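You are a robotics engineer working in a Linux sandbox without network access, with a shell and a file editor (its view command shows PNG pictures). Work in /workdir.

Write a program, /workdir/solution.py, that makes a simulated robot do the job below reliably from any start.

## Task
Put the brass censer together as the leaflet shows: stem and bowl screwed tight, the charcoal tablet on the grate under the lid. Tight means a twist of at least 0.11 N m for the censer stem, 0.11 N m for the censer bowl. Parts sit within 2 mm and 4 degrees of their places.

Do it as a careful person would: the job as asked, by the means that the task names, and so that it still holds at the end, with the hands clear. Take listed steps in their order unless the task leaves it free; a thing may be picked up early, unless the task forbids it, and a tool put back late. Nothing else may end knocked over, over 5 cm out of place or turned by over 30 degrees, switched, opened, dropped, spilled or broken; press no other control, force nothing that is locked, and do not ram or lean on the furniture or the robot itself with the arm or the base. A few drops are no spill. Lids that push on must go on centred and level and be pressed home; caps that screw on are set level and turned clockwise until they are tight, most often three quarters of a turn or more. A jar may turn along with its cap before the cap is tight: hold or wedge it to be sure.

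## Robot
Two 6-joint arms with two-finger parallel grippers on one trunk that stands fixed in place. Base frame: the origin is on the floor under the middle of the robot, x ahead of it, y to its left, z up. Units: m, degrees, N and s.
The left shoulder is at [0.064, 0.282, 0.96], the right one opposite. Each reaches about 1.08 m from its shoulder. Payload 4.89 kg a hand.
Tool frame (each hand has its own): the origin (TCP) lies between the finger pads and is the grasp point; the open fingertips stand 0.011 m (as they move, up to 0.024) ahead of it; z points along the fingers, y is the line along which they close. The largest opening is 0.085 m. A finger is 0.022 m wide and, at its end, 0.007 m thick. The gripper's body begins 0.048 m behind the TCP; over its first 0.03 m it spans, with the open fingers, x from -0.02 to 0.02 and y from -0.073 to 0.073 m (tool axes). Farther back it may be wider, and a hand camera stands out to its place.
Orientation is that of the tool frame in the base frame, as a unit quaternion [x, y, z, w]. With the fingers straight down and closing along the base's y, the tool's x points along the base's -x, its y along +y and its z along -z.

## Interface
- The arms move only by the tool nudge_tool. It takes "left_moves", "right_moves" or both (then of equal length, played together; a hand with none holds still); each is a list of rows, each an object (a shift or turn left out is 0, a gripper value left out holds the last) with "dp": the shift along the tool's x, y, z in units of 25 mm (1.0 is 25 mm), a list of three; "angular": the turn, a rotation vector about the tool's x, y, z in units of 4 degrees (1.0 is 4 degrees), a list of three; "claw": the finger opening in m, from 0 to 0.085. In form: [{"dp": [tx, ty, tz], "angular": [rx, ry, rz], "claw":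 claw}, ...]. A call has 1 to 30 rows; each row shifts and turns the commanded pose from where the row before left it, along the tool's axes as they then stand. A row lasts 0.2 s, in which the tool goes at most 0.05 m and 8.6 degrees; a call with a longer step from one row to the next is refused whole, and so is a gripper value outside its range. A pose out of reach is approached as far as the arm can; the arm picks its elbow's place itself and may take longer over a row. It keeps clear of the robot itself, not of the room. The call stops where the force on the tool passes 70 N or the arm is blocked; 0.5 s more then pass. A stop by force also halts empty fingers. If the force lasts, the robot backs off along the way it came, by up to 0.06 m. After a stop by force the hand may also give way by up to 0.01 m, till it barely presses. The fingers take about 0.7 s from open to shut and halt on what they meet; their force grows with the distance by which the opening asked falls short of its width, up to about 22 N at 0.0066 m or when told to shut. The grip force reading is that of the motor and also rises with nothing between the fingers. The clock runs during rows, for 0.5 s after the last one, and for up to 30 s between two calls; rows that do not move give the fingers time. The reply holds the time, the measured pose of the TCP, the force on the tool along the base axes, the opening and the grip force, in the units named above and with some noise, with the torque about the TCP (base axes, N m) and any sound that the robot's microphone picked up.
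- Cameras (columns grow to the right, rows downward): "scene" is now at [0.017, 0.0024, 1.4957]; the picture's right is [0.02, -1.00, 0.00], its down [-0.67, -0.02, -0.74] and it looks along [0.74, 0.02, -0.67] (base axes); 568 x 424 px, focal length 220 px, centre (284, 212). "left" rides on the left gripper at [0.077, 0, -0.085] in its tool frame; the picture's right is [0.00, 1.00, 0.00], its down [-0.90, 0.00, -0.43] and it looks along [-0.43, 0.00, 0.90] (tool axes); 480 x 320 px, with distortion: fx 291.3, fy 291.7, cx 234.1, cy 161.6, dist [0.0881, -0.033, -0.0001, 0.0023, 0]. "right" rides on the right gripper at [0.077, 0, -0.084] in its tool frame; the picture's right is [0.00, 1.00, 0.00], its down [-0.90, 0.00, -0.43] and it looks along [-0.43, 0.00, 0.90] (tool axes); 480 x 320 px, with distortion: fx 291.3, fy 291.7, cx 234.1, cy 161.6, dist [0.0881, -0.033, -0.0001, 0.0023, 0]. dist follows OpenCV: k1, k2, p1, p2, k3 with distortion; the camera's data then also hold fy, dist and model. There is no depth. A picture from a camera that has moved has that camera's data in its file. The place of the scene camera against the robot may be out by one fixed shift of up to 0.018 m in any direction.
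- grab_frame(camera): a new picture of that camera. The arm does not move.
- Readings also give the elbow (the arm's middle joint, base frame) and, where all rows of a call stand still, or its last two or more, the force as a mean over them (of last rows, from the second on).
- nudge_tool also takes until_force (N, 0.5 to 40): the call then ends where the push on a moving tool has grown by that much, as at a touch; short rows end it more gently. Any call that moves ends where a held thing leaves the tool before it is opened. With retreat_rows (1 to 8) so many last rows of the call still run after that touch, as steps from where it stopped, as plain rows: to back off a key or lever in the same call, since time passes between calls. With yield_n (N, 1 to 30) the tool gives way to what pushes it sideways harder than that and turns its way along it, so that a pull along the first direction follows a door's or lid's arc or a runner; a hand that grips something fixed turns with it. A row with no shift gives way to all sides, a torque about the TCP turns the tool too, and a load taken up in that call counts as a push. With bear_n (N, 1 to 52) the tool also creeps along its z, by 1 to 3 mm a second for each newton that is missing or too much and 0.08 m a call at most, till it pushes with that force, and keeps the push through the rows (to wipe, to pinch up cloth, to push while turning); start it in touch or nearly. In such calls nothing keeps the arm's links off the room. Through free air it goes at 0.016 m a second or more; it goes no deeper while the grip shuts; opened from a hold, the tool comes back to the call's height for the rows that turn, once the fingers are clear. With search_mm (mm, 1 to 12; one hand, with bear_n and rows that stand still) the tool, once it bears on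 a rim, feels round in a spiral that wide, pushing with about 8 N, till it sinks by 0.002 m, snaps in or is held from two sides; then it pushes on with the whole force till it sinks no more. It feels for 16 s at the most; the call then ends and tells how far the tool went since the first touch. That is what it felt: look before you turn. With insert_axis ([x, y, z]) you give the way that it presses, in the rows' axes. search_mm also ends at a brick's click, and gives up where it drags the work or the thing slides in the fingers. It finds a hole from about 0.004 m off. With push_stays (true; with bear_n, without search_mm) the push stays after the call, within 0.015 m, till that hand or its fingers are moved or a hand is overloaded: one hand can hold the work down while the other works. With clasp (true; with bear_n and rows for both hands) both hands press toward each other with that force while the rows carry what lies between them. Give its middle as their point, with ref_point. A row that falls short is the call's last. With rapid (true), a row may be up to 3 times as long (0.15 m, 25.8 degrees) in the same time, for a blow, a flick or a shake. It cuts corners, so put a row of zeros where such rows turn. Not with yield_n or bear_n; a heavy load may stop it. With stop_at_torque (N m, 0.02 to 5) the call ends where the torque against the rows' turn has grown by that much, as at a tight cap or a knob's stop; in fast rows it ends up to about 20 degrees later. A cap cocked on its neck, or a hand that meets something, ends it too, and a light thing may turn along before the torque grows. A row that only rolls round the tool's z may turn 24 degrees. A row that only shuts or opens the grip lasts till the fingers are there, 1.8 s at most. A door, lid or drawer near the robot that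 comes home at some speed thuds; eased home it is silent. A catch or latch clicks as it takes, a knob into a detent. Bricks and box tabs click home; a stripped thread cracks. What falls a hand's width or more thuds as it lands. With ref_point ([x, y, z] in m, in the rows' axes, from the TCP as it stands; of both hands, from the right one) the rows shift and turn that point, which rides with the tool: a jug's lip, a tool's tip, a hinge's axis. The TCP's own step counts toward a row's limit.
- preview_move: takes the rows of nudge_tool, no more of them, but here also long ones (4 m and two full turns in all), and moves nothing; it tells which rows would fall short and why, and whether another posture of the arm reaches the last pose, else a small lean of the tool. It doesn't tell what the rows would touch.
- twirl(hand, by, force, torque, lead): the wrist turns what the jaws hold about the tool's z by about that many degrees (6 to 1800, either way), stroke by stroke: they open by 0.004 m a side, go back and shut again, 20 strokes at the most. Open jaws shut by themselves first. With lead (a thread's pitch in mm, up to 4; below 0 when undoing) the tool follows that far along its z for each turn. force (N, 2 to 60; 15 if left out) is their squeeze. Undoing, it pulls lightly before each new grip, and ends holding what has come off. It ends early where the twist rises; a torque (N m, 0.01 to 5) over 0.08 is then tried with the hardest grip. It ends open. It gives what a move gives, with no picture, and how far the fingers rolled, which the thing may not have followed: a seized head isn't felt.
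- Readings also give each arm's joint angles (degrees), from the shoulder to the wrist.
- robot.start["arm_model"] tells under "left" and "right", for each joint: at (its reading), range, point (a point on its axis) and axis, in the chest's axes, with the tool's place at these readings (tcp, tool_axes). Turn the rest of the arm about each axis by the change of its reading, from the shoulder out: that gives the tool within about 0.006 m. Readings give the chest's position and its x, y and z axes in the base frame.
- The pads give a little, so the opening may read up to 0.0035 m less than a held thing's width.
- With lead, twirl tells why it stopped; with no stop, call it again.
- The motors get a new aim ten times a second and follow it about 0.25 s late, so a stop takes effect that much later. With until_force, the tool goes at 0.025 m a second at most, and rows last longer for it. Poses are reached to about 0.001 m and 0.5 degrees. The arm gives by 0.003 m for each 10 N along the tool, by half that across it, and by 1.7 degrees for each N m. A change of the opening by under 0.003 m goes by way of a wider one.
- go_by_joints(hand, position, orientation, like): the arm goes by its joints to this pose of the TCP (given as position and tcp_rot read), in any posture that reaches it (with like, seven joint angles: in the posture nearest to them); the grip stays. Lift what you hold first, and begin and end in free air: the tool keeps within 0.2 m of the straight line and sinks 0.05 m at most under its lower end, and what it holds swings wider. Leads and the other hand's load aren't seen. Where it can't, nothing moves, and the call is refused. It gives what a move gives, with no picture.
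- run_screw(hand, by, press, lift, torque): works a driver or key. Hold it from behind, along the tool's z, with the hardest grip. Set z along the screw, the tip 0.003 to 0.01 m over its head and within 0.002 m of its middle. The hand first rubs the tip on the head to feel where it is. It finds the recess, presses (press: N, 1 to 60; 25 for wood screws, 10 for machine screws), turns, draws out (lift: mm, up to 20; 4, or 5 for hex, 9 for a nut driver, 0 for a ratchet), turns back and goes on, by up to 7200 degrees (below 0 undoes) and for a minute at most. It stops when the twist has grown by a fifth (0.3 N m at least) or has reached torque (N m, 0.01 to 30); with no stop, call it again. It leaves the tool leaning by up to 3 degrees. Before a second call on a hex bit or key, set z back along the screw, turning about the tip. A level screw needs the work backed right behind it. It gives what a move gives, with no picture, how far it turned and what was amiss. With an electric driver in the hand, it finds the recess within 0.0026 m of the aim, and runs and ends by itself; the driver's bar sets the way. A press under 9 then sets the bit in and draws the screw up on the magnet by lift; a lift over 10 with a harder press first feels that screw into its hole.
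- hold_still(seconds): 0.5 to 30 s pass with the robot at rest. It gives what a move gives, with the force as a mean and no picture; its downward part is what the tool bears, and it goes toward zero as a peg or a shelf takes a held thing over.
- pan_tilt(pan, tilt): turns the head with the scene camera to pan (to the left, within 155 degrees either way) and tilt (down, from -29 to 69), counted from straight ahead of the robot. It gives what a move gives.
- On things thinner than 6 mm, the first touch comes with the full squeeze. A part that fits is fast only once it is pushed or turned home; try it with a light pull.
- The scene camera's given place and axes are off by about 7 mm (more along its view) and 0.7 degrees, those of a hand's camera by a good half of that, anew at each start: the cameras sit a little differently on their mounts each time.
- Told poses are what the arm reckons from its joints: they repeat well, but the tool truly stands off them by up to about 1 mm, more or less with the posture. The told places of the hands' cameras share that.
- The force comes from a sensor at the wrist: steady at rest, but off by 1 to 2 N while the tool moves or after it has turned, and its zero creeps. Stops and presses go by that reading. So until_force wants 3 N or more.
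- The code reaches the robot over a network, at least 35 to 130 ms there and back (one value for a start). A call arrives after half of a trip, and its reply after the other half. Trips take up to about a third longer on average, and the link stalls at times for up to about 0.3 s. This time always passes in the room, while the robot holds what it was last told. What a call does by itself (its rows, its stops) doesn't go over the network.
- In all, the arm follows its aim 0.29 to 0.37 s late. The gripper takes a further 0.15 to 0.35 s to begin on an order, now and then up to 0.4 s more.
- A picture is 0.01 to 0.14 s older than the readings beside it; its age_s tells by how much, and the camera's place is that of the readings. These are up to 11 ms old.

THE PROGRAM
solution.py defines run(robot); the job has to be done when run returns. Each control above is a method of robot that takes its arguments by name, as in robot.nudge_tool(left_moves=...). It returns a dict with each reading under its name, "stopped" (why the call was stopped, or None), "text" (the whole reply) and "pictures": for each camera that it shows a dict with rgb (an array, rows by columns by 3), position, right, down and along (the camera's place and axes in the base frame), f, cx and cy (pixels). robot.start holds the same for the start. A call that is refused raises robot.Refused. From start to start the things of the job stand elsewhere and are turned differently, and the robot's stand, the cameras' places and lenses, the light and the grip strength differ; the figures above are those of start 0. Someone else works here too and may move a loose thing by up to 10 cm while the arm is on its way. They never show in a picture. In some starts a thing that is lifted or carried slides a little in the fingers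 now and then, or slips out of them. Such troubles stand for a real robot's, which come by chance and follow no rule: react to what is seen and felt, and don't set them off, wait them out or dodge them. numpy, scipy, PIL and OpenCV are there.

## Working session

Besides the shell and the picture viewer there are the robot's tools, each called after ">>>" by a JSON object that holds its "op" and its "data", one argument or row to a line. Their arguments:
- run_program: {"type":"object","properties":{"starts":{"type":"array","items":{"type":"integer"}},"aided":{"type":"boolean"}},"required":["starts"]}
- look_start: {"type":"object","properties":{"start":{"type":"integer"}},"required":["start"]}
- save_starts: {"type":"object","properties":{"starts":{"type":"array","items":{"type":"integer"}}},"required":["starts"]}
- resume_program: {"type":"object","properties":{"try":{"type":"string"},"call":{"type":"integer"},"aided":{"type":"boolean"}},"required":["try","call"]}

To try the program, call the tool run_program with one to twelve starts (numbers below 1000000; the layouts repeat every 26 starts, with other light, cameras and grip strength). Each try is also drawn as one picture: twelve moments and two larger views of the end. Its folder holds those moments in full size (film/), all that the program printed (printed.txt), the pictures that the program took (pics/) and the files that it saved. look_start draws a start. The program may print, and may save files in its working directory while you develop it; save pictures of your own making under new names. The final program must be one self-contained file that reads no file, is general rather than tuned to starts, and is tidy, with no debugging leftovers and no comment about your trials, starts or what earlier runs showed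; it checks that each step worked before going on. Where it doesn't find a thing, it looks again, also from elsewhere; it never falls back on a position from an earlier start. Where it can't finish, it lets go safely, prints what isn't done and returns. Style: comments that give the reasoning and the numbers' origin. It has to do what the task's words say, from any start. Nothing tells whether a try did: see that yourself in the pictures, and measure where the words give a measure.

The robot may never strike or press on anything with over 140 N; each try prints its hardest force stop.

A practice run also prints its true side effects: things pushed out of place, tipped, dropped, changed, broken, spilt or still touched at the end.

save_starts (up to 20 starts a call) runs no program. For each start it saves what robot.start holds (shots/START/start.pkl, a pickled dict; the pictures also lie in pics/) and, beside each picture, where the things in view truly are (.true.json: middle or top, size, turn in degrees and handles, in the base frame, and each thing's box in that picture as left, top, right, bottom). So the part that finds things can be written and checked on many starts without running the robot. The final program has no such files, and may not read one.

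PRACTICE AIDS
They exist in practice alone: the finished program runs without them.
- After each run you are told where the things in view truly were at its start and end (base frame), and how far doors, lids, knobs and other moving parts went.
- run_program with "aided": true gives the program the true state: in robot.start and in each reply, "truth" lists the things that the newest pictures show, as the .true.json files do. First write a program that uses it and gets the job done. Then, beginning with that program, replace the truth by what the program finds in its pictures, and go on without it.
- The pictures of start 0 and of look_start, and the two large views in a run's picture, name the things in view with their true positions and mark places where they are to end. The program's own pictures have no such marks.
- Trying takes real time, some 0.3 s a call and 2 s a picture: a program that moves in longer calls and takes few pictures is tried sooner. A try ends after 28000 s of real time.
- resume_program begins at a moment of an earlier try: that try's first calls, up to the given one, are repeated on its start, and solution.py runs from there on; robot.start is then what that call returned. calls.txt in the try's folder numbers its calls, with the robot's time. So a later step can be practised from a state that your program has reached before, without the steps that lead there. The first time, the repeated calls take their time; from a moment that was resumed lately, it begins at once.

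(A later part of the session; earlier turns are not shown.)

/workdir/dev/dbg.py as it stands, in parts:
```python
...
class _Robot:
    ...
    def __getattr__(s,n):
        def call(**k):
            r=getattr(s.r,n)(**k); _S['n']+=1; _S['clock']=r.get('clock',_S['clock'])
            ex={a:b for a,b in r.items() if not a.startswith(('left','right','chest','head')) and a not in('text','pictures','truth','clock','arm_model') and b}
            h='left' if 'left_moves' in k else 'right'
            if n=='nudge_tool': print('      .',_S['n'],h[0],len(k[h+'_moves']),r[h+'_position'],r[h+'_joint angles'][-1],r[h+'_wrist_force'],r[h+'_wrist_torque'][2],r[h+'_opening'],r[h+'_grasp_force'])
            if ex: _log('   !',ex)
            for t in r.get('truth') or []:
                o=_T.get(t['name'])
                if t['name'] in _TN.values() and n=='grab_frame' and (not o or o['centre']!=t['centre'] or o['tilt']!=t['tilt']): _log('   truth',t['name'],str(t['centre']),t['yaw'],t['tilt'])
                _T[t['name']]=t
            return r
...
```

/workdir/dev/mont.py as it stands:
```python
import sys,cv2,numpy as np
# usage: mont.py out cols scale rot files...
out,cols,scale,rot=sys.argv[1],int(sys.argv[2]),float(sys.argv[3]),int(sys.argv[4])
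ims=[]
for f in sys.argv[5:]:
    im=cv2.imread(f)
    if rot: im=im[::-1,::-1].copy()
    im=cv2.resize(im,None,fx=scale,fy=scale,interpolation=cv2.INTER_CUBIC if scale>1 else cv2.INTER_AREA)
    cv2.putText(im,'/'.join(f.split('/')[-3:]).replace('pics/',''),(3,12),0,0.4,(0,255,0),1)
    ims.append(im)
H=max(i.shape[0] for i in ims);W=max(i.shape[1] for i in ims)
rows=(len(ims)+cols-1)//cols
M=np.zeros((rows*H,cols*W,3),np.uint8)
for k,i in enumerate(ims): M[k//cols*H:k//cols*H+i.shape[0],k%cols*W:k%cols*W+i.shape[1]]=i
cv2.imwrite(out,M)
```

>>> {"op": "run_program", "data": {
  "starts": [13,14,2,5],
  "aided": true
}}

```text
start 13: the program ran to its end; ended at 341 s after 139 calls; force stops 0; side effects: none; picture: runs/017_start13/film.png
truly, at the start (base frame, m): censer foot middle [0.885, -0.183, 0.752], turned -2.0 degrees; censer grate middle [0.827, -0.068, 0.75], turned -62.0 degrees; charcoal tablet middle [0.806, -0.248, 0.747], turned 13.0 degrees; pierced lid middle [0.931, -0.042, 0.767], turned 76.0 degrees; censer stem middle [0.709, -0.202, 0.761], turned -158.0 degrees; censer bowl middle [0.701, -0.067, 0.758], turned -162.0 degrees; tape holder middle [0.786, 0.401, 0.791], turned -150.0 degrees; long tape strip middle [0.754, 0.456, 0.827], its own corners [[0.756, 0.471, 0.845], [0.74, 0.462, 0.845], [0.753, 0.44, 0.809], [0.769, 0.449, 0.809]], 69% lying open
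truly, at the end (base frame, m): censer foot middle [0.683, 0.104, 0.752], turned 19.0 degrees; censer grate middle [0.827, -0.068, 0.75], turned -62.0 degrees; charcoal tablet middle [0.806, -0.248, 0.747], turned 13.0 degrees; pierced lid middle [0.931, -0.042, 0.767], turned 76.0 degrees; censer stem middle [0.709, -0.202, 0.761], turned -158.0 degrees; censer bowl middle [0.701, -0.067, 0.758], turned -162.0 degrees; long tape strip middle [0.754, 0.456, 0.827], its own corners [[0.756, 0.471, 0.845], [0.74, 0.462, 0.845], [0.753, 0.44, 0.809], [0.769, 0.449, 0.809]], 69% lying open; tape holder middle [0.786, 0.401, 0.791], turned -150.0 degrees
 0.0] 0.9333
      . 108 l 13 [0.6705, 0.1082, 0.7582] 3.1 [-0.5, 0.2, -0.4] -0.03 0.0851 0.0
      . 109 l 1 [0.671, 0.1079, 0.7583] 3.0 [-0.5, 0.0, 0.0] 0.01 0.0589 34.0
 265.3 #110   fit sight_axis measure v32 foot [680.4, 105.8, 740.9] d [0.6, -0.2, 0.5] 0.4667
foot: the foot is not to be seen where it should be
 265.3 #110 >> free_hands
 265.3 #110 >> unhold
      . 111 l 1 [0.671, 0.1079, 0.7583] 3.0 [-0.4, 0.0, -0.2] 0.01 0.0851 0.1
      . 112 l 8 [0.6116, 0.1182, 0.7624] 3.5 [0.6, 0.1, -0.3] -0.01 0.0851 0.2
      . 113 r 22 [0.4493, -0.4504, 1.0492] -24.6 [1.3, 0.6, -1.0] -0.07 0.0851 0.0
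      . 114 l 8 [0.5837, 0.1224, 0.8901] 3.7 [0.3, 0.1, -0.3] -0.03 0.0851 0.0
      . 115 l 13 [0.4487, 0.4483, 1.0513] -24.1 [-1.6, 0.1, 1.1] 0.06 0.0851 0.0
      . 116 r 16 [0.6001, -0.2005, 0.99] 8.8 [1.1, 0.6, -0.5] -0.04 0.0851 0.0
      . 118 r 10 [0.7201, -0.201, 0.9895] 7.2 [0.9, 0.9, -1.1] -0.05 0.0851 0.0
      . 120 r 9 [0.8203, -0.2005, 0.9901] 6.6 [2.0, 0.3, -1.4] -0.05 0.0851 0.1
      . 122 r 11 [0.8204, -0.0406, 0.9897] 18.2 [1.5, 0.1, -1.2] -0.05 0.0851 0.0
      . 124 r 9 [0.7199, -0.0408, 0.9898] 19.7 [1.1, 0.9, -0.9] -0.06 0.0851 0.0
 296.7 #125 >> hold
      . 126 r 15 [0.4499, -0.4496, 1.0484] -24.4 [1.1, 0.8, -1.1] -0.07 0.0851 0.0
      . 127 l 23 [0.6001, 0.1184, 0.8898] 4.0 [-0.2, 0.1, 0.1] -0.03 0.0851 0.0
      . 128 l 27 [0.6141, 0.1156, 0.7634] 3.9 [-0.2, -0.3, 0.0] 0.06 0.0851 0.1
      . 129 r 30 [0.6813, 0.1043, 0.8831] 30.6 [1.4, 0.6, -0.8] -0.03 0.0851 0.0
      . 130 r 3 [0.681, 0.104, 0.8281] 30.6 [1.2, 0.8, -0.9] -0.04 0.0851 0.1
 320.5 #131   fit sight_axis measure v38 foot [681.1, 104.1, 740.9] d [0.1, 1.6, 0.3] 0.9167
      . 132 l 13 [0.6728, 0.1065, 0.7599] 3.4 [-0.5, -0.1, 0.2] 0.03 0.0851 0.1
      . 133 l 1 [0.6727, 0.1065, 0.7599] 3.3 [-0.1, -0.2, -0.2] 0.03 0.0589 33.8
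 326.5 #134   fit sight_axis measure v39 foot [681.2, 105.7, 740.9] d [-0.3, -2.2, 0.4] 0.4667
foot: the foot is not to be seen where it should be
Stopped: gave up on the foot. Not fitted: stem, bowl, grate, tablet, lid.
 326.5 #134 >> unhold
      . 135 l 1 [0.6727, 0.1065, 0.7599] 3.3 [0.2, 0.0, -0.1] 0.01 0.0851 0.0
      . 136 l 8 [0.6149, 0.1167, 0.7635] 3.8 [0.4, -0.4, 0.3] 0.05 0.0851 0.1
      . 137 r 22 [0.45, -0.449, 1.0482] -24.3 [1.2, 1.3, -0.6] -0.05 0.0851 0.0
      . 138 l 8 [0.5852, 0.1228, 0.8887] 4.0 [-0.1, -0.1, -0.2] 0.02 0.0851 0.2
      . 139 l 13 [0.4492, 0.4499, 1.0483] -24.5 [-1.6, 0.3, 1.9] 0.08 0.0851 0.0
 341.3 #139 END

start 14: the program ran to its end; ended at 366 s after 160 calls; force stops 0; side effects: none; picture: runs/017_start14/film.png
truly, at the start (base frame, m): censer foot middle [0.766, -0.037, 0.752], turned 35.0 degrees; censer grate middle [0.805, 0.168, 0.75], turned -168.0 degrees; charcoal tablet middle [0.623, -0.129, 0.747], turned 7.0 degrees; pierced lid middle [0.778, -0.192, 0.767], turned -97.0 degrees; censer stem middle [0.895, -0.102, 0.761], turned -37.0 degrees; censer bowl middle [0.643, -0.027, 0.758], turned 51.0 degrees; tape holder middle [0.736, 0.451, 0.791], turned -150.0 degrees; long tape strip middle [0.705, 0.505, 0.827], its own corners [[0.706, 0.521, 0.845], [0.69, 0.512, 0.845], [0.703, 0.49, 0.809], [0.719, 0.499, 0.809]], 69% lying open
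truly, at the end (base frame, m): censer foot middle [0.635, 0.148, 0.752], turned 44.0 degrees; censer grate middle [0.805, 0.168, 0.75], turned -168.0 degrees; charcoal tablet middle [0.623, -0.129, 0.747], turned 7.0 degrees; pierced lid middle [0.778, -0.192, 0.767], turned -97.0 degrees; censer stem middle [0.895, -0.102, 0.761], turned -37.0 degrees; censer bowl middle [0.643, -0.027, 0.758], turned 51.0 degrees; tape holder middle [0.736, 0.451, 0.791], turned -150.0 degrees
 -0.1] -0.04 0.0852 0.1
      . 128 l 1 [0.6256, 0.151, 0.7611] 1.7 [0.2, -0.2, -0.1] 0.0 0.0588 41.6
 288.8 #129   fit sight_axis measure v39 foot [634.0, 149.9, 742.5] d [-0.7, -2.6, 0.5] 0.3667
foot: the foot is not to be seen where it should be
 288.8 #129 >> free_hands
 288.8 #129 >> unhold
      . 130 l 1 [0.6256, 0.151, 0.7611] 1.7 [0.2, -0.3, -0.1] 0.02 0.0852 0.1
      . 131 l 8 [0.5671, 0.1611, 0.7653] 2.0 [0.9, -0.2, 0.4] 0.02 0.0852 0.0
      . 132 r 22 [0.4512, -0.4489, 1.0508] -24.2 [1.5, 2.3, -0.7] 0.01 0.0852 0.1
      . 133 l 8 [0.5368, 0.1669, 0.8909] 2.2 [-0.1, 0.0, -0.3] 0.0 0.0852 0.0
      . 134 l 13 [0.4492, 0.4504, 1.0487] -24.7 [-0.4, -1.5, 1.5] 0.03 0.0852 0.0
      . 135 r 16 [0.6017, -0.1986, 0.9929] 8.8 [1.6, 2.3, -0.2] 0.0 0.0852 0.0
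      . 137 r 9 [0.7207, -0.2009, 0.9927] 7.3 [1.0, 2.5, -0.5] -0.02 0.0852 0.0
      . 139 r 9 [0.8197, -0.2016, 0.9924] 6.6 [1.1, 3.0, -1.4] -0.11 0.0852 0.2
      . 141 r 11 [0.8206, -0.0404, 0.9934] 18.4 [1.4, 2.9, -1.3] -0.12 0.0852 0.1
      . 143 r 9 [0.7209, -0.0401, 0.993] 19.9 [2.0, 2.9, -0.4] -0.01 0.0852 0.1
      . 145 r 10 [0.6012, -0.04, 0.9926] 23.5 [1.8, 2.2, -0.9] 0.0 0.0852 0.1
 322.0 #146 >> hold
      . 147 r 13 [0.4495, -0.4493, 1.0479] -24.4 [1.9, 2.3, -0.9] 0.0 0.0852 0.1
      . 148 l 21 [0.5509, 0.1623, 0.8914] 2.1 [0.2, 0.7, 0.6] -0.08 0.0852 0.2
      . 149 l 27 [0.565, 0.1588, 0.764] 2.1 [-0.6, -0.8, -0.3] 0.11 0.0852 0.1
      . 150 r 30 [0.6328, 0.1467, 0.8869] 35.2 [1.8, 2.4, -0.6] 0.0 0.0852 0.1
      . 151 r 3 [0.6328, 0.1464, 0.8323] 35.2 [2.1, 3.0, -0.1] 0.02 0.0852 0.0
 345.1 #152   fit sight_axis measure v46 foot [633.3, 147.4, 742.5] d [0.7, 1.8, -0.4] 0.95
      . 153 l 14 [0.6255, 0.1499, 0.7597] 1.7 [-0.9, -0.1, 0.0] 0.06 0.0852 0.0
      . 154 l 1 [0.6254, 0.1499, 0.7597] 1.6 [-0.7, -0.3, 0.4] 0.07 0.0592 41.4
 351.1 #155   fit sight_axis measure v47 foot [634.1, 149.1, 742.5] d [-0.1, -1.4, -0.2] 0.5
foot: the foot is not to be seen where it should be
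Stopped: gave up on the foot. Not fitted: stem, bowl, grate, tablet, lid.
 351.1 #155 >> unhold
      . 156 l 1 [0.6254, 0.1499, 0.7597] 1.6 [-0.9, -0.6, 0.1] 0.11 0.0852 0.0
      . 157 l 8 [0.5666, 0.1598, 0.764] 2.0 [-0.1, -0.9, 0.1] 0.11 0.0852 0.1
      . 158 r 22 [0.4494, -0.4504, 1.0501] -24.4 [1.5, 2.7, -0.9] 0.01 0.0852 0.1
      . 159 l 8 [0.5378, 0.167, 0.8916] 2.2 [-0.2, 0.3, -0.4] -0.02 0.0852 0.0
      . 160 l 13 [0.4505, 0.4509, 1.0496] -24.6 [-0.9, -1.3, 1.1] 0.07 0.0852 0.0
 366.0 #160 END

start 2: the program ran to its end; ended at 98 s after 50 calls; force stops 0; side effects: censer foot is still touched; censer stem is still touched; picture: runs/017_start2/film.png
truly, at the start (base frame, m): censer foot middle [0.794, -0.045, 0.752], turned -99.0 degrees; censer grate middle [0.993, -0.019, 0.75], turned 24.0 degrees; charcoal tablet middle [0.864, 0.083, 0.747], turned 33.0 degrees; pierced lid middle [1.043, 0.151, 0.767], turned 90.0 degrees; censer stem middle [0.755, 0.135, 0.761], turned 163.0 degrees; censer bowl middle [0.917, 0.241, 0.758], turned 84.0 degrees; long tape strip middle [0.805, 0.605, 0.827], its own corners [[0.806, 0.621, 0.845], [0.79, 0.612, 0.845], [0.803, 0.59, 0.809], [0.819, 0.599, 0.809]], 69% lying open; tape holder middle [0.836, 0.551, 0.791], turned -150.0 degrees
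truly, at the end (base frame, m): censer foot middle [0.736, -0.04, 0.752], turned -99.0 degrees; charcoal tablet middle [0.864, 0.083, 0.747], turned 33.0 degrees; censer stem middle [0.734, -0.041, 0.786], turned -108.0 degrees; censer bowl middle [0.917, 0.241, 0.758], turned 84.0 degrees
  . 35 l 1 [0.7358, -0.0421, 0.8301] 24.8 [0.5, -0.3, -1.4] 0.03 0.0851 0.0
  74.2 #36   fit sight_axis measure v10 foot [734.7, -41.2, 741.2] d [0.0, -0.3, 0.1] 1
      . 37 r 14 [0.7257, -0.0418, 0.7605] 4.6 [0.7, 0.5, 0.3] -0.05 0.0851 0.0
      . 38 r 1 [0.7256, -0.0418, 0.7606] 4.6 [0.3, 1.0, 0.9] -0.11 0.0587 20.8
  79.8 #39   fit sight_axis measure v11 foot [734.8, -41.5, 741.2] d [-0.3, 1.0, 0.5] 0.6667
  79.8 #39 >> add stem
  79.8 #39 >> pick left stem
      . 40 l 11 [0.7552, 0.134, 0.8347] -0.1 [0.2, -0.2, -0.5] 0.01 0.0409 0.0
  82.8 #41   fit pick measure v12 stem [755.0, 134.0, 740.7] d [0.2, -0.0, -0.3] 1
      . 42 l 14 [0.7564, 0.1333, 0.7706] -0.1 [0.3, 0.4, 0.1] 0.0 0.0409 0.0
  86.5 #43   fit g grip v13 stem [755.2, 133.9, 740.4] d [0.2, 0.1, -0.0] 1
      . 44 l 2 [0.7554, 0.1343, 0.7706] -0.1 [0.5, 0.2, 0.4] 0.0 0.0409 0.0
      . 45 l 1 [0.7554, 0.1343, 0.7706] -0.1 [0.3, 0.1, 0.2] 0.0 0.0238 20.8
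  89.0 #45 grip left stem [755.2, 133.9, 740.4] -> True
      . 46 l 3 [0.7553, 0.1341, 0.7908] -0.1 [0.2, -0.1, -1.6] -0.01 0.0238 20.7
      . 47 l 20 [0.7362, -0.0407, 0.8002] 102.0 [0.0, -1.3, -4.3] 0.08 0.0238 20.8
  94.9 #48    truth censer foot [0.735, -0.039, 0.752] -99 0
  94.9 #48   fit held_at measure v14 stem [736.1, -40.9, 770.0] d [-0.1, -0.5, 0.7] 0.9231
      . 49 l 2 [0.7339, -0.0409, 0.8005] 102.1 [0.5, -1.4, -4.7] 0.09 0.0238 21.2
      . 50 l 15 [0.7342, -0.0409, 0.7957] 102.1 [-0.5, 0.1, 0.4] 0.0 0.0238 20.8
  98.5 #50    ! {stopped:stopped in row 9 (left hand): the force on the tool changed by as much as was asked; the commanded pose now lies on the row's line, as far along as th stopped in row 9 (left hand):the force on the tool changed by as much as was asked; the commanded pose now lies on the row's line, as far along as the tool got}
  98.5 #50 lower left 0.7621 -> 0.003401
stem: does not go onto its stud
  98.5 #50 >> free_hands
Traceback (most recent call last):
  File "solution.py", line 1049, in run
    try: _run(_Robot(robot))
         ~~~~^^^^^^^^^^^^^^^
  File "solution.py", line 987, in run
    job.assemble()
    ~~~~~~~~~~~~^^
  File "solution.py", line 521, in assemble
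    self.insist(part, self.add, part)
    ~~~~~~~~~~~^^^^^^^^^^^^^^^^^^^^^^
  File "solution.py", line 528, in insist
    self.free_hands()
    ~~~~~~~~~~~~~~~^^
  File "solution.py", line 1014, in g
    r=f(self,*a,**k)
  File "solution.py", line 976, in free_hands
    raise RuntimeError('recovery')
RuntimeError: recovery

  98.5 #50 END

start 5: the program ran to its end; ended at 259 s after 107 calls; force stops 0; side effects: censer foot is still touched; censer bowl is still touched; picture: runs/017_start5/film.png
truly, at the start (base frame, m): censer foot middle [0.854, 0.084, 0.752], turned -18.0 degrees; censer grate middle [0.98, 0.074, 0.75], turned -118.0 degrees; charcoal tablet middle [0.87, 0.188, 0.747], turned 103.0 degrees; pierced lid middle [0.94, 0.25, 0.767], turned -102.0 degrees; censer stem middle [0.865, 0.007, 0.761], turned 102.0 degrees; censer bowl middle [0.949, -0.051, 0.758], turned 153.0 degrees; long tape strip middle [0.805, 0.605, 0.827], its own corners [[0.806, 0.621, 0.845], [0.79, 0.612, 0.845], [0.803, 0.59, 0.809], [0.819, 0.599, 0.809]], 69% lying open; tape holder middle [0.836, 0.551, 0.791], turned -150.0 degrees
truly, at the end (base frame, m): censer foot middle [0.736, 0.101, 0.752], turned -4.0 degrees; charcoal tablet middle [0.87, 0.188, 0.747], turned 103.0 degrees; pierced lid middle [0.94, 0.25, 0.767], turned -102.0 degrees; censer stem middle [0.736, 0.101, 0.779], turned -162.0 degrees; censer bowl middle [0.737, 0.101, 0.817], turned -87.0 degrees
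force on the tool changed by as much as was asked; the commanded pose now lies on the row's line, as far along as t stopped in row 11 (left hand):the force on the tool changed by as much as was asked; the commanded pose now lies on the row's line, as far along as the tool got}
 236.2 #93 lower left 0.7402 -> 0.0002997
      . 94 l 1 [0.7699, -0.0605, 0.7841] 31.5 [-0.3, 0.2, 0.2] -0.01 0.0744 0.1
      . 95 l 6 [0.737, -0.063, 0.8491] 32.9 [0.0, 0.6, -0.3] -0.06 0.0744 0.0
 239.5 #96 >> pick left bowl
      . 97 l 11 [0.7704, -0.0595, 0.8448] -0.1 [-1.0, 1.7, -3.0] -0.03 0.0744 0.1
 242.6 #98   fit pick measure v20 bowl [770.2, -60.7, 740.0] d [0.0, -0.0, -0.0] 1
      . 99 l 15 [0.7708, -0.0599, 0.7789] -0.1 [-0.2, 0.1, 0.2] 0.01 0.0744 0.1
 246.5 #100   fit g grip v21 bowl [770.2, -60.7, 740.0] d [-0.4, 0.4, 0.0] 0.9833
      . 101 l 2 [0.7695, -0.0601, 0.7802] 0.0 [-0.1, -0.3, -0.2] -0.01 0.0744 0.0
      . 102 l 1 [0.7696, -0.0601, 0.7802] -0.1 [0.4, 0.3, -0.3] -0.01 0.0585 24.2
 249.9 #102 grip left bowl [770.2, -60.7, 740.0] -> True
      . 103 l 3 [0.7695, -0.06, 0.8] 0.0 [0.4, -0.1, -1.3] -0.02 0.0585 23.8
      . 104 l 19 [0.7376, 0.1028, 0.8438] 84.4 [-0.1, -4.4, 3.3] 0.05 0.0585 23.4
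 255.8 #105   fit held_at measure v22 bowl [737.7, 102.8, 803.6] d [0.6, -0.3, 0.1] 0.9024
      . 106 l 2 [0.7371, 0.1021, 0.8437] 84.5 [0.3, -4.0, 3.3] 0.05 0.0585 23.5
      . 107 l 13 [0.7366, 0.1018, 0.8395] 84.5 [-0.1, -0.3, 0.0] 0.0 0.0585 23.9
 259.2 #107    ! {stopped:stopped in row 8 (left hand): the force on the tool changed by as much as was asked; the commanded pose now lies on the row's line, as far along as th stopped in row 8 (left hand):the force on the tool changed by as much as was asked; the commanded pose now lies on the row's line, as far along as the tool got}
 259.2 #107 lower left 0.7967 -> 0.002599
bowl: does not go onto its stud
 259.2 #107 >> free_hands
Traceback (most recent call last):
  File "solution.py", line 1049, in run
    try: _run(_Robot(robot))
         ~~~~^^^^^^^^^^^^^^^
  File "solution.py", line 987, in run
    job.assemble()
    ~~~~~~~~~~~~^^
  File "solution.py", line 521, in assemble
    self.insist(part, self.add, part)
    ~~~~~~~~~~~^^^^^^^^^^^^^^^^^^^^^^
  File "solution.py", line 528, in insist
    self.free_hands()
    ~~~~~~~~~~~~~~~^^
  File "solution.py", line 1014, in g
    r=f(self,*a,**k)
  File "solution.py", line 976, in free_hands
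    raise RuntimeError('recovery')
RuntimeError: recovery

 259.2 #107 END
```

```bash
cd /workdir; wc -l src/*.py; sed -i "s/^_D=\[\]; /_LOG=open('log.txt','w'); _print=print\ndef print(*a,**k):\n    _print(*a,file=_LOG,flush=True)\n    if traceback.extract_stack(limit=2)[0].name not in('_log','call'): _print(*[str(x)[:700] for x in a])\n_D=[]; /; s/if ex: _log('   !',ex)/if ex: _log('   !',{a:str(b)[:75] for a,b in ex.items() if not a.startswith('stopped ')})/" dev/dbg.py; sed -n '/>> add stem/,/>> add bowl/p' runs/017_start5/printed.txt | cut -c1-110; python dev/mont.py pics/m.png 3 1.3 0 runs/017_start13/pics/134_right.png runs/017_start14/pics/155_right.png runs/017_start2/pics/039_left.png runs/017_start2/pics/048_left.png runs/017_start5/pics/105_left.png $(ls runs/017_start5/pics/07*_left.png | tail -1)
```

```text
   69 src/a_head.py
  153 src/b_arm.py
  235 src/c_view.py
  535 src/d_job.py
  992 total
  82.7 #38 >> add stem
  82.7 #38 >> pick left stem
      . 39 l 11 [0.8634, 0.0076, 0.8372] 0.0 [-0.3, -0.2, -0.1] -0.02 0.04 0.0
  85.8 #40   fit pick measure v12 stem [865.3, 7.3, 739.8] d [0.2, -0.1, -0.5] 0.9667
      . 41 l 15 [0.8666, 0.0072, 0.7697] 0.0 [0.2, 0.1, 0.0] 0.01 0.04 0.0
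  89.7 #42    truth censer foot [0.736, 0.101, 0.752] -4 0
  89.7 #42   fit g grip v13 stem [865.5, 7.2, 739.3] d [-0.2, 0.2, 0.3] 1
      . 43 l 2 [0.8652, 0.0071, 0.7697] 0.0 [-0.1, -0.2, -0.1] 0.01 0.04 0.1
      . 44 l 1 [0.8652, 0.0071, 0.7697] 0.0 [0.1, -0.4, 0.1] 0.01 0.0231 23.9
  92.3 #44 grip left stem [865.5, 7.2, 739.3] -> True
      . 45 l 3 [0.8653, 0.0071, 0.7894] 0.0 [-0.2, 0.3, -1.5] -0.02 0.0231 23.9
      . 46 l 21 [0.7365, 0.1016, 0.7992] 92.4 [-0.4, -4.0, 3.4] 0.04 0.0231 24.1
  98.6 #47    truth censer foot [0.736, 0.101, 0.752] -4 0
  98.6 #47   fit held_at measure v14 stem [736.5, 101.6, 768.8] d [0.3, -1.0, 0.6] 0.9792
      . 48 l 2 [0.7366, 0.1016, 0.7993] 92.4 [-0.4, -4.1, 3.3] 0.05 0.0231 23.7
      . 49 l 14 [0.736, 0.1019, 0.792] 92.4 [-0.3, 0.9, -0.1] 0.02 0.0231 23.4
 102.2 #49    ! {stopped:stopped in row 10 (left hand): the force on the tool changed by as much as was asked;
 102.2 #49 lower left 0.761 -> 0.0005995
      . 50 l 1 [0.7361, 0.1019, 0.7919] 92.4 [-1.2, 0.5, 4.0] 0.02 0.0231 24.2
      . 51 l 15 [0.7363, 0.1008, 0.7915] -42.6 [0.9, 2.1, -4.1] -0.04 0.0231 24.5
      . 52 l 12 [0.7361, 0.1013, 0.7912] 92.6 [-0.8, 0.3, 4.1] 0.0 0.0229 24.1
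      . 53 l 15 [0.7361, 0.1012, 0.7908] -42.3 [-0.3, 5.5, -3.5] -0.05 0.0229 23.5
      . 54 l 12 [0.736, 0.1011, 0.7911] 92.8 [-1.5, 0.4, 3.9] 0.02 0.0231 24.3
      . 55 l 15 [0.736, 0.1013, 0.7907] -42.1 [-0.8, 6.3, -1.5] -0.04 0.0231 24.4
      . 56 l 12 [0.7358, 0.1012, 0.7905] 92.6 [-0.9, 1.0, 4.3] 0.0 0.0229 23.8
      . 57 l 15 [0.736, 0.101, 0.7901] -42.1 [-0.9, 6.5, -1.5] -0.04 0.0229 24.2
      . 58 l 12 [0.7359, 0.101, 0.7898] 92.6 [-0.5, -1.6, 3.9] 0.02 0.0231 23.5
      . 59 l 15 [0.7358, 0.1014, 0.7894] -42.2 [0.2, 5.4, -2.8] -0.02 0.0231 23.4
      . 60 l 12 [0.7358, 0.1013, 0.79] 93.0 [-0.9, 0.5, 4.1] 0.0 0.0229 24.2
      . 61 l 15 [0.736, 0.1011, 0.7896] -42.0 [-0.3, 5.9, -1.5] -0.02 0.0229 23.8
      . 62 l 12 [0.7359, 0.1011, 0.7892] 92.9 [-1.2, 0.1, 4.5] 0.02 0.0231 23.7
      . 63 l 15 [0.736, 0.1011, 0.7888] -42.1 [-0.6, 5.9, -2.0] -0.02 0.0231 23.5
      . 64 l 12 [0.7358, 0.101, 0.789] 92.8 [-0.7, 0.4, 4.0] 0.01 0.0229 23.7
      . 65 l 15 [0.7359, 0.101, 0.7886] -41.9 [-0.3, 5.9, -1.8] -0.05 0.0229 23.3
      . 66 l 12 [0.7358, 0.1009, 0.7881] 92.9 [-0.7, 0.4, 4.4] 0.01 0.0231 23.8
      . 67 l 15 [0.7358, 0.101, 0.7878] -42.0 [0.3, 5.3, -3.1] -0.04 0.0231 23.3
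      . 68 l 12 [0.7357, 0.101, 0.7883] 93.1 [0.1, 0.1, 3.7] -0.01 0.0229 23.5
      . 69 l 15 [0.736, 0.101, 0.7879] -41.9 [-1.3, 6.5, -1.6] -0.02 0.0229 23.8
      . 70 l 12 [0.7359, 0.1008, 0.788] 93.1 [-1.5, 0.1, 4.2] 0.01 0.0231 23.8
      . 71 l 4 [0.7358, 0.1009, 0.7879] 63.5 [-1.0, 1.7, 3.2] 0.01 0.0231 23.4
      . 72 l 30 [0.7358, 0.101, 0.7878] 18.5 [-0.6, 2.2, 1.9] 0.11 0.0231 24.0
      . 73 l 30 [0.7358, 0.1011, 0.7863] -26.9 [0.3, 1.7, 1.0] 0.06 0.0231 24.0
      . 74 l 11 [0.7356, 0.1014, 0.7863] -37.1 [-0.4, 0.6, -0.5] -0.18 0.0229 23.5
 204.2 #74    ! {stopped:stopped in row 9 (left hand): the torque grew by the amount asked; the commanded pose
      . 75 l 11 [0.7359, 0.1015, 0.7873] 92.9 [-1.3, -4.6, 9.1] 0.04 0.0231 23.8
      . 76 l 2 [0.7359, 0.1014, 0.7873] 92.9 [-1.2, -4.7, 9.3] 0.05 0.0231 23.6
      . 77 l 2 [0.736, 0.1014, 0.7872] 91.8 [-1.6, -4.6, 9.5] 0.24 0.0231 23.9
      . 78 l 2 [0.736, 0.1013, 0.787] 90.1 [-1.4, -4.8, 8.6] 0.27 0.0231 23.8
      . 79 l 1 [0.7363, 0.1013, 0.7853] 89.6 [-0.2, -4.6, 4.8] 0.06 0.0356 0.0
 213.2 #79 tighten stem -> 0.21
      . 80 l 1 [0.7363, 0.1013, 0.7854] 90.1 [-0.1, -5.0, 5.2] 0.07 0.0403 0.0
      . 81 l 3 [0.7361, 0.1013, 0.8156] 90.1 [-0.1, -5.1, 4.7] 0.05 0.0403 0.1
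 215.9 #82   fit sight_axis measure v15 stem [735.9, 101.7, 757.0] d [0.8, 0.3, 0.6] 0.8667
 215.9 #82 >> add bowlls: cannot access 'runs/017_start5/pics/07*_left.png': No such file or directory
[ WARN:0@0.012] global loadsave.cpp:275 findDecoder imread_('runs/017_start13/pics/134_right.png'): can't open/read file: check file path/integrity
Traceback (most recent call last):
  File "/workdir/dev/mont.py", line 8, in <module>
    im=cv2.resize(im,None,fx=scale,fy=scale,interpolation=cv2.INTER_CUBIC if scale>1 else cv2.INTER_AREA)
cv2.error: OpenCV(4.12.0) /io/opencv/modules/imgproc/src/resize.cpp:4208: error: (-215:Assertion failed) !ssize.empty() in function 'resize'
```

View /workdir/pics/m.png

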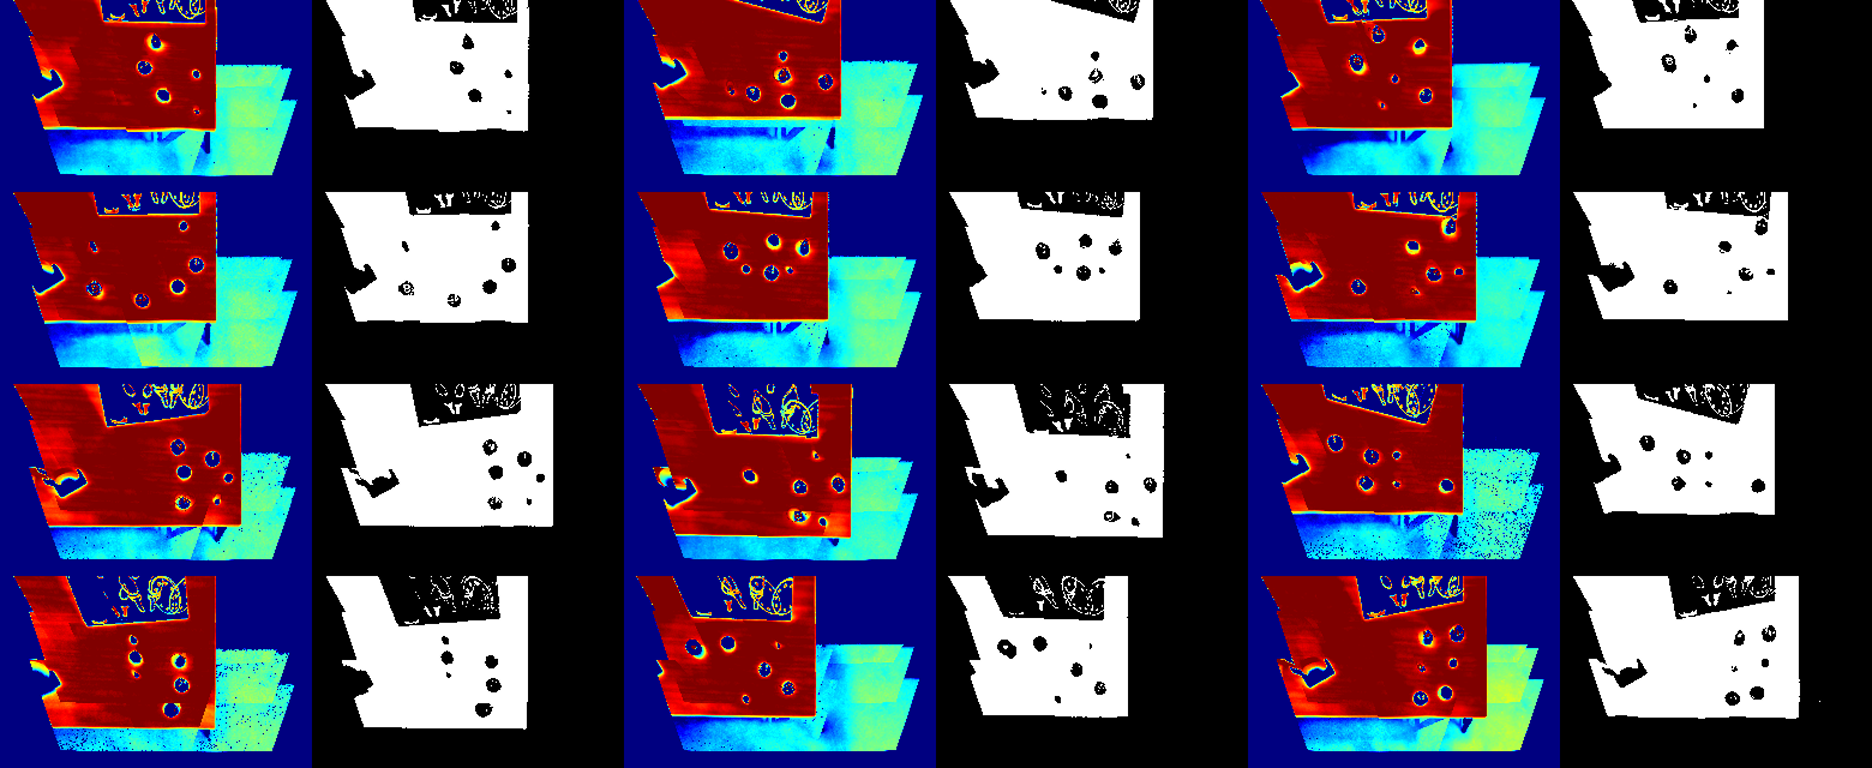

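```bash
cd /workdir; ls; ls src dev runs | head -100; cat src/a_head.py src/b_arm.py
```

```text
__pycache__
dev
pics
runs
shots
solution.py
src
start0
dev:
base0.py
base1.py
base2.py
build.sh
cal.pkl
cal2.pkl
data.py
dbg.py
e1.py
e10.py
e11.py
e12.py
e2.py
e3.py
e4.py
e5.py
e6.py
e7.py
e8.py
e9.py
kin.py
lay.py
load.py
mont.py
p1.py
pp.py
tools.py
v1.py
v2.py
v3.py
v4.py
v5.py
v6.py
v6b.py
v7.py
v8.py

runs:
002_start1
004_start0
005_start17
006_start17
007_start17
008_start17
009_start17
010_start17
011_start17
012_start17
013_start17
014_start17
015_start17
016_start0
016_start1
016_start13
016_start14
016_start15
016_start2
016_start20
016_start23
016_start25
016_start3
016_start5
016_start7
017_start13
017_start14
017_start2
017_start5

src:
a_head.py
b_arm.py
c_view.py
d_job.py
"""Put the brass censer together: foot, stem, bowl, grate, charcoal tablet, lid.

The foot turns on the table long before a thread is tight, so one hand (the holder) grips it
from the side while the other (the worker) builds on it from above. The holder's camera then
hangs lower than the table top, which is why the censer is built near the front edge.

All six parts are round. Each is found by its colour and measured by fitting the outline of
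its profile to the edges in a hand camera's picture. Lengths are in m and angles in degrees,
unless a comment says otherwise.
"""
import itertools

import cv2
import numpy as np
from scipy import ndimage
from scipy.spatial.transform import Rotation

UP = np.array([0.0, 0.0, 1.0])


class Trouble(Exception):
    """A step did not work."""


def unit(v):
    return v / np.linalg.norm(v, axis=-1, keepdims=True)


def apart(a, b):
    """Level distance between points."""
    return np.linalg.norm(np.asarray(a)[..., :2] - np.asarray(b)[..., :2], axis=-1)


def turn(rotvec):
    return Rotation.from_rotvec(rotvec).as_matrix()


# ------------------------------------------------------------------------------- the parts

class Part:
    """A round part. The arguments are in mm, measured on the parts, from their undersides.

    profile: (radius, height) of the circles that can form its outline
    height:  over all, with stud or knob
    low:     how far down the pads reach: over the widest band, yet clear of what is below
    seat:    height of its underside over the table in the finished censer
    """

    def __init__(self, name, colour, profile, height, low, seat):
        self.name, self.colour = name, colour
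        self.height, self.low, self.seat = height / 1000, low / 1000, seat / 1000
        self.radius = max(r for r, _ in profile) / 1000
        self.points = np.concatenate([circle(r / 1000, z / 1000) for r, z in profile])


def circle(radius, height, count=180):
    a = np.linspace(0, 2 * np.pi, count, endpoint=False)
    return np.column_stack([radius * np.cos(a), radius * np.sin(a), np.full(count, height)])


FOOT = Part('foot', 'red', [(29.5, 0), (30, 12.5), (29.5, 13.3)], 25, 4.5, 0)
STEM = Part('stem', 'brass', [(12.1, 0), (12, 5), (11.6, 25.5), (10.6, 35.1)], 42.5, 6, 17.7)
BOWL = Part('bowl', 'brass', [(13.8, 0), (26.3, 18.1), (28, 21.1), (29.1, 36.3)], 36, 20, 52.7)
GRATE = Part('grate', 'grey', [(28.3, 10.4), (29.3, 13.3), (25, 19.4)], 20, 7, 83)
TABLET = Part('tablet', 'black', [(16.3, 0), (16.6, 14.4)], 15, 5.5, 100)
LID = Part('lid', 'brass', [(28.6, 0), (29, 18.9), (22.3, 31.4), (8, 54.3)], 55, 8, 97)
PARTS = [FOOT, STEM, BOWL, GRATE, TABLET, LID]      # in the leaflet's order


# -------------------------------------------------------------------------------- the arms

OPEN = 0.085


def tool_axes(yaw, tilt):
    """Fingers down, swung by tilt toward the heading yaw; they close level, across it."""
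    return Rotation.from_euler('ZY', [yaw, 180 - tilt], degrees=True).as_matrix()


def fingertip(opening):
    """How far the tips stand ahead of the TCP: 0.011 to 0.024, swung on links of 0.057."""
    return np.sqrt(0.057 ** 2 - ((opening - 0.0127) / 2) ** 2) - 0.0325


def finger_boxes(opening):
    """Pad, back and knuckle of each finger, as ranges along the tool's x, y and z."""
    tip = fingertip(opening)
    return [((-half, half), (side * opening / 2, side * (opening / 2 + thick)),
             (tip - 0.06, tip - back))
            for side in (1, -1)
            for half, thick, back in ((0.011, 0.0075, 0), (0.008, 0.015, 0.006),
                                      (0.014, 0.033, 0.031))]


def hand_points(opening):
    """Points about 12 mm apart that fill fingers, linkage, body and camera (tool frame)."""
    wide = max(opening / 2 + 0.033, 0.064)
    boxes = finger_boxes(opening) + [
        ((-0.02, 0.02), (-wide, wide), (-0.085, -0.04)),
        ((-0.056, 0.038), (-0.038, 0.038), (-0.12, -0.085)),
        ((0.038, 0.099), (-0.045, 0.045), (-0.117, -0.085))]
    return np.array([point for box in boxes for point in itertools.product(
        *(np.linspace(a, b, 2 + int(abs(b - a) / 0.012)) for a, b in box))])


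class Arm:
    """One arm. Rows shift the commanded pose, so that is kept here as tcp and tool.

    A pose is a tuple (place of the TCP, yaw, tilt).
    """

    def __init__(self, robot, name):
        self.robot, self.name, self.reply = robot, name, robot.start
        self.side = 1 if name == 'left' else -1
        self.root = np.array([0.06, 0.42 * self.side, 0.96])    # on its first, upright axis
        self.tcp, self.tool = self.measured()
        self.mount = np.zeros(6)
        self.load = None        # the part in the fingers
        self.grasp = None       # the middle of that part's underside, in the tool frame

    def read(self, what):
        return np.array(self.reply[f'{self.name}_{what}'], float)

    def measured(self):
        return self.read('position'), Rotation.from_quat(self.read('tcp_rot')).as_matrix()

    def pose(self):
        """The commanded pose, with the yaw wound as far as the wrist really is."""
        joints = self.read('joint angles')
        yaw = np.degrees(np.arctan2(-self.tool[0, 1], self.tool[1, 1]))
        yaw += 360 * round((self.side * (joints[6] - joints[0]) - yaw) / 360)
        return self.tcp, yaw, np.degrees(np.arctan2(-self.tool[2, 0], -self.tool[2, 2]))

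    def heading(self, wrist):
        """Direction of the plane of the arm, from which the wrist stands 0.134 inward."""
        x, y, _ = wrist - self.root
        inward = np.arcsin(0.134 / max(np.hypot(x, y), 0.134))
        return np.degrees(np.arctan2(y, x) + self.side * inward)

    def reaches(self, tcp, yaw, tilt):
        """Whether the pose can be had elbow up, with some bend left and the wrist off its stops.

        The lengths are those of robot.start['arm_model'].
        """
        tool = tool_axes(yaw, tilt)
        wrist = tcp - 0.2418 * tool[:, 2]
        heading = self.heading(wrist)
        link = np.cross(tool[:, 2], tool_axes(heading, 0)[:, 1])
        roll = np.degrees(np.arccos(np.clip(-unit(link) @ tool[:, 0], -1, 1)))
        span = np.sum((wrist - 0.1 * unit(link) - self.root) ** 2) - 0.134 ** 2
        return (0.25 ** 2 < span < 0.811 ** 2 and np.linalg.norm(link) > 0.5
                and max(roll, abs(yaw - heading)) < 170)

    def pulled_in(self, tcp, yaw, tilt):
        """The pose, drawn toward the shoulder as far as it takes to reach it."""
        inward = unit((self.root - tcp) * [1, 1, 0])
        for way in np.arange(0, 0.35, 0.005):
            if self.reaches(tcp + way * inward, yaw, tilt):
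                return tcp + way * inward, yaw, tilt
        return tcp, yaw, tilt

    def send(self, rows, **options):
        """Play rows; returns why they were cut short, or None."""
        for first in range(0, len(rows), 30):
            batch = rows[first:first + 30]
            self.reply = self.robot.nudge_tool(**{self.name + '_moves': batch}, **options)
            if self.reply['stopped']:
                self.tcp, self.tool = self.measured()
                return self.reply['stopped']
            for row in batch:
                self.tcp = self.tcp + self.tool @ row.get('dp', np.zeros(3)) * 0.025
                self.tool = self.tool @ turn(np.radians(row.get('angular', np.zeros(3))) * 4)
        return None

    def rows(self, poses, step=0.04, swing=8):
        """Rows through the poses, none longer than step or turning by more than swing."""
        rows, tcp, tool = [], self.tcp, self.tool
        corners = [np.hstack(pose) for pose in [self.pose(), *poses]]
        for a, b in zip(corners, corners[1:]):
            count = max(np.linalg.norm((b - a)[:3]) / step, np.linalg.norm((b - a)[3:]) / swing)
            for stage in np.linspace(a, b, int(count - 1e-6) + 2)[1:]:
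                # The arm ignores shifts under 0.1 mm, so those are saved up.
                shift = (stage[:3] - tcp) * (np.linalg.norm(stage[:3] - tcp) > 0.00015)
                after = tool_axes(*stage[3:])
                spin = Rotation.from_matrix(tool.T @ after).as_rotvec(degrees=True)
                rows.append({'dp': (shift @ tool / 0.025).tolist(), 'angular': (spin / 4).tolist()})
                tcp, tool = tcp + shift, after
        return rows

    def move(self, *poses, step=0.04, opening=None):
        """Go through free air and come to rest."""
        rows = self.rows(poses, step) + [{}]
        if opening is not None:
            rows[0]['claw'] = opening
        stopped = self.send(rows)
        tcp, tool = self.measured()
        short = np.linalg.norm(tcp - self.tcp)
        if short > 0.002:
            self.tcp, self.tool = tcp, tool
        if stopped or short > 0.01:
            raise Trouble(f'the {self.name} arm did not arrive: {stopped or "out of reach"}')

    def shifted(self, by):
        tcp, yaw, tilt = self.pose()
        return tcp + by, yaw, tilt

    def feel(self, pose, force, step):
        """Go toward the pose until a touch of that force; returns whether there was one."""
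        return bool(self.send(self.rows([pose], step) + [{}], until_force=force))

    def claw(self, opening):
        self.send([{'claw': opening}])

    def grips(self, part):
        """Whether the opening is the part's width, give or take what the pads yield."""
        return abs(self.read('opening') - 2 * part.radius) < 0.004

    def view(self):
        picture = self.robot.grab_frame(camera=self.name)['pictures'][self.name]
        return View(picture, *self.measured(), self.read('opening'), self.mount)
```

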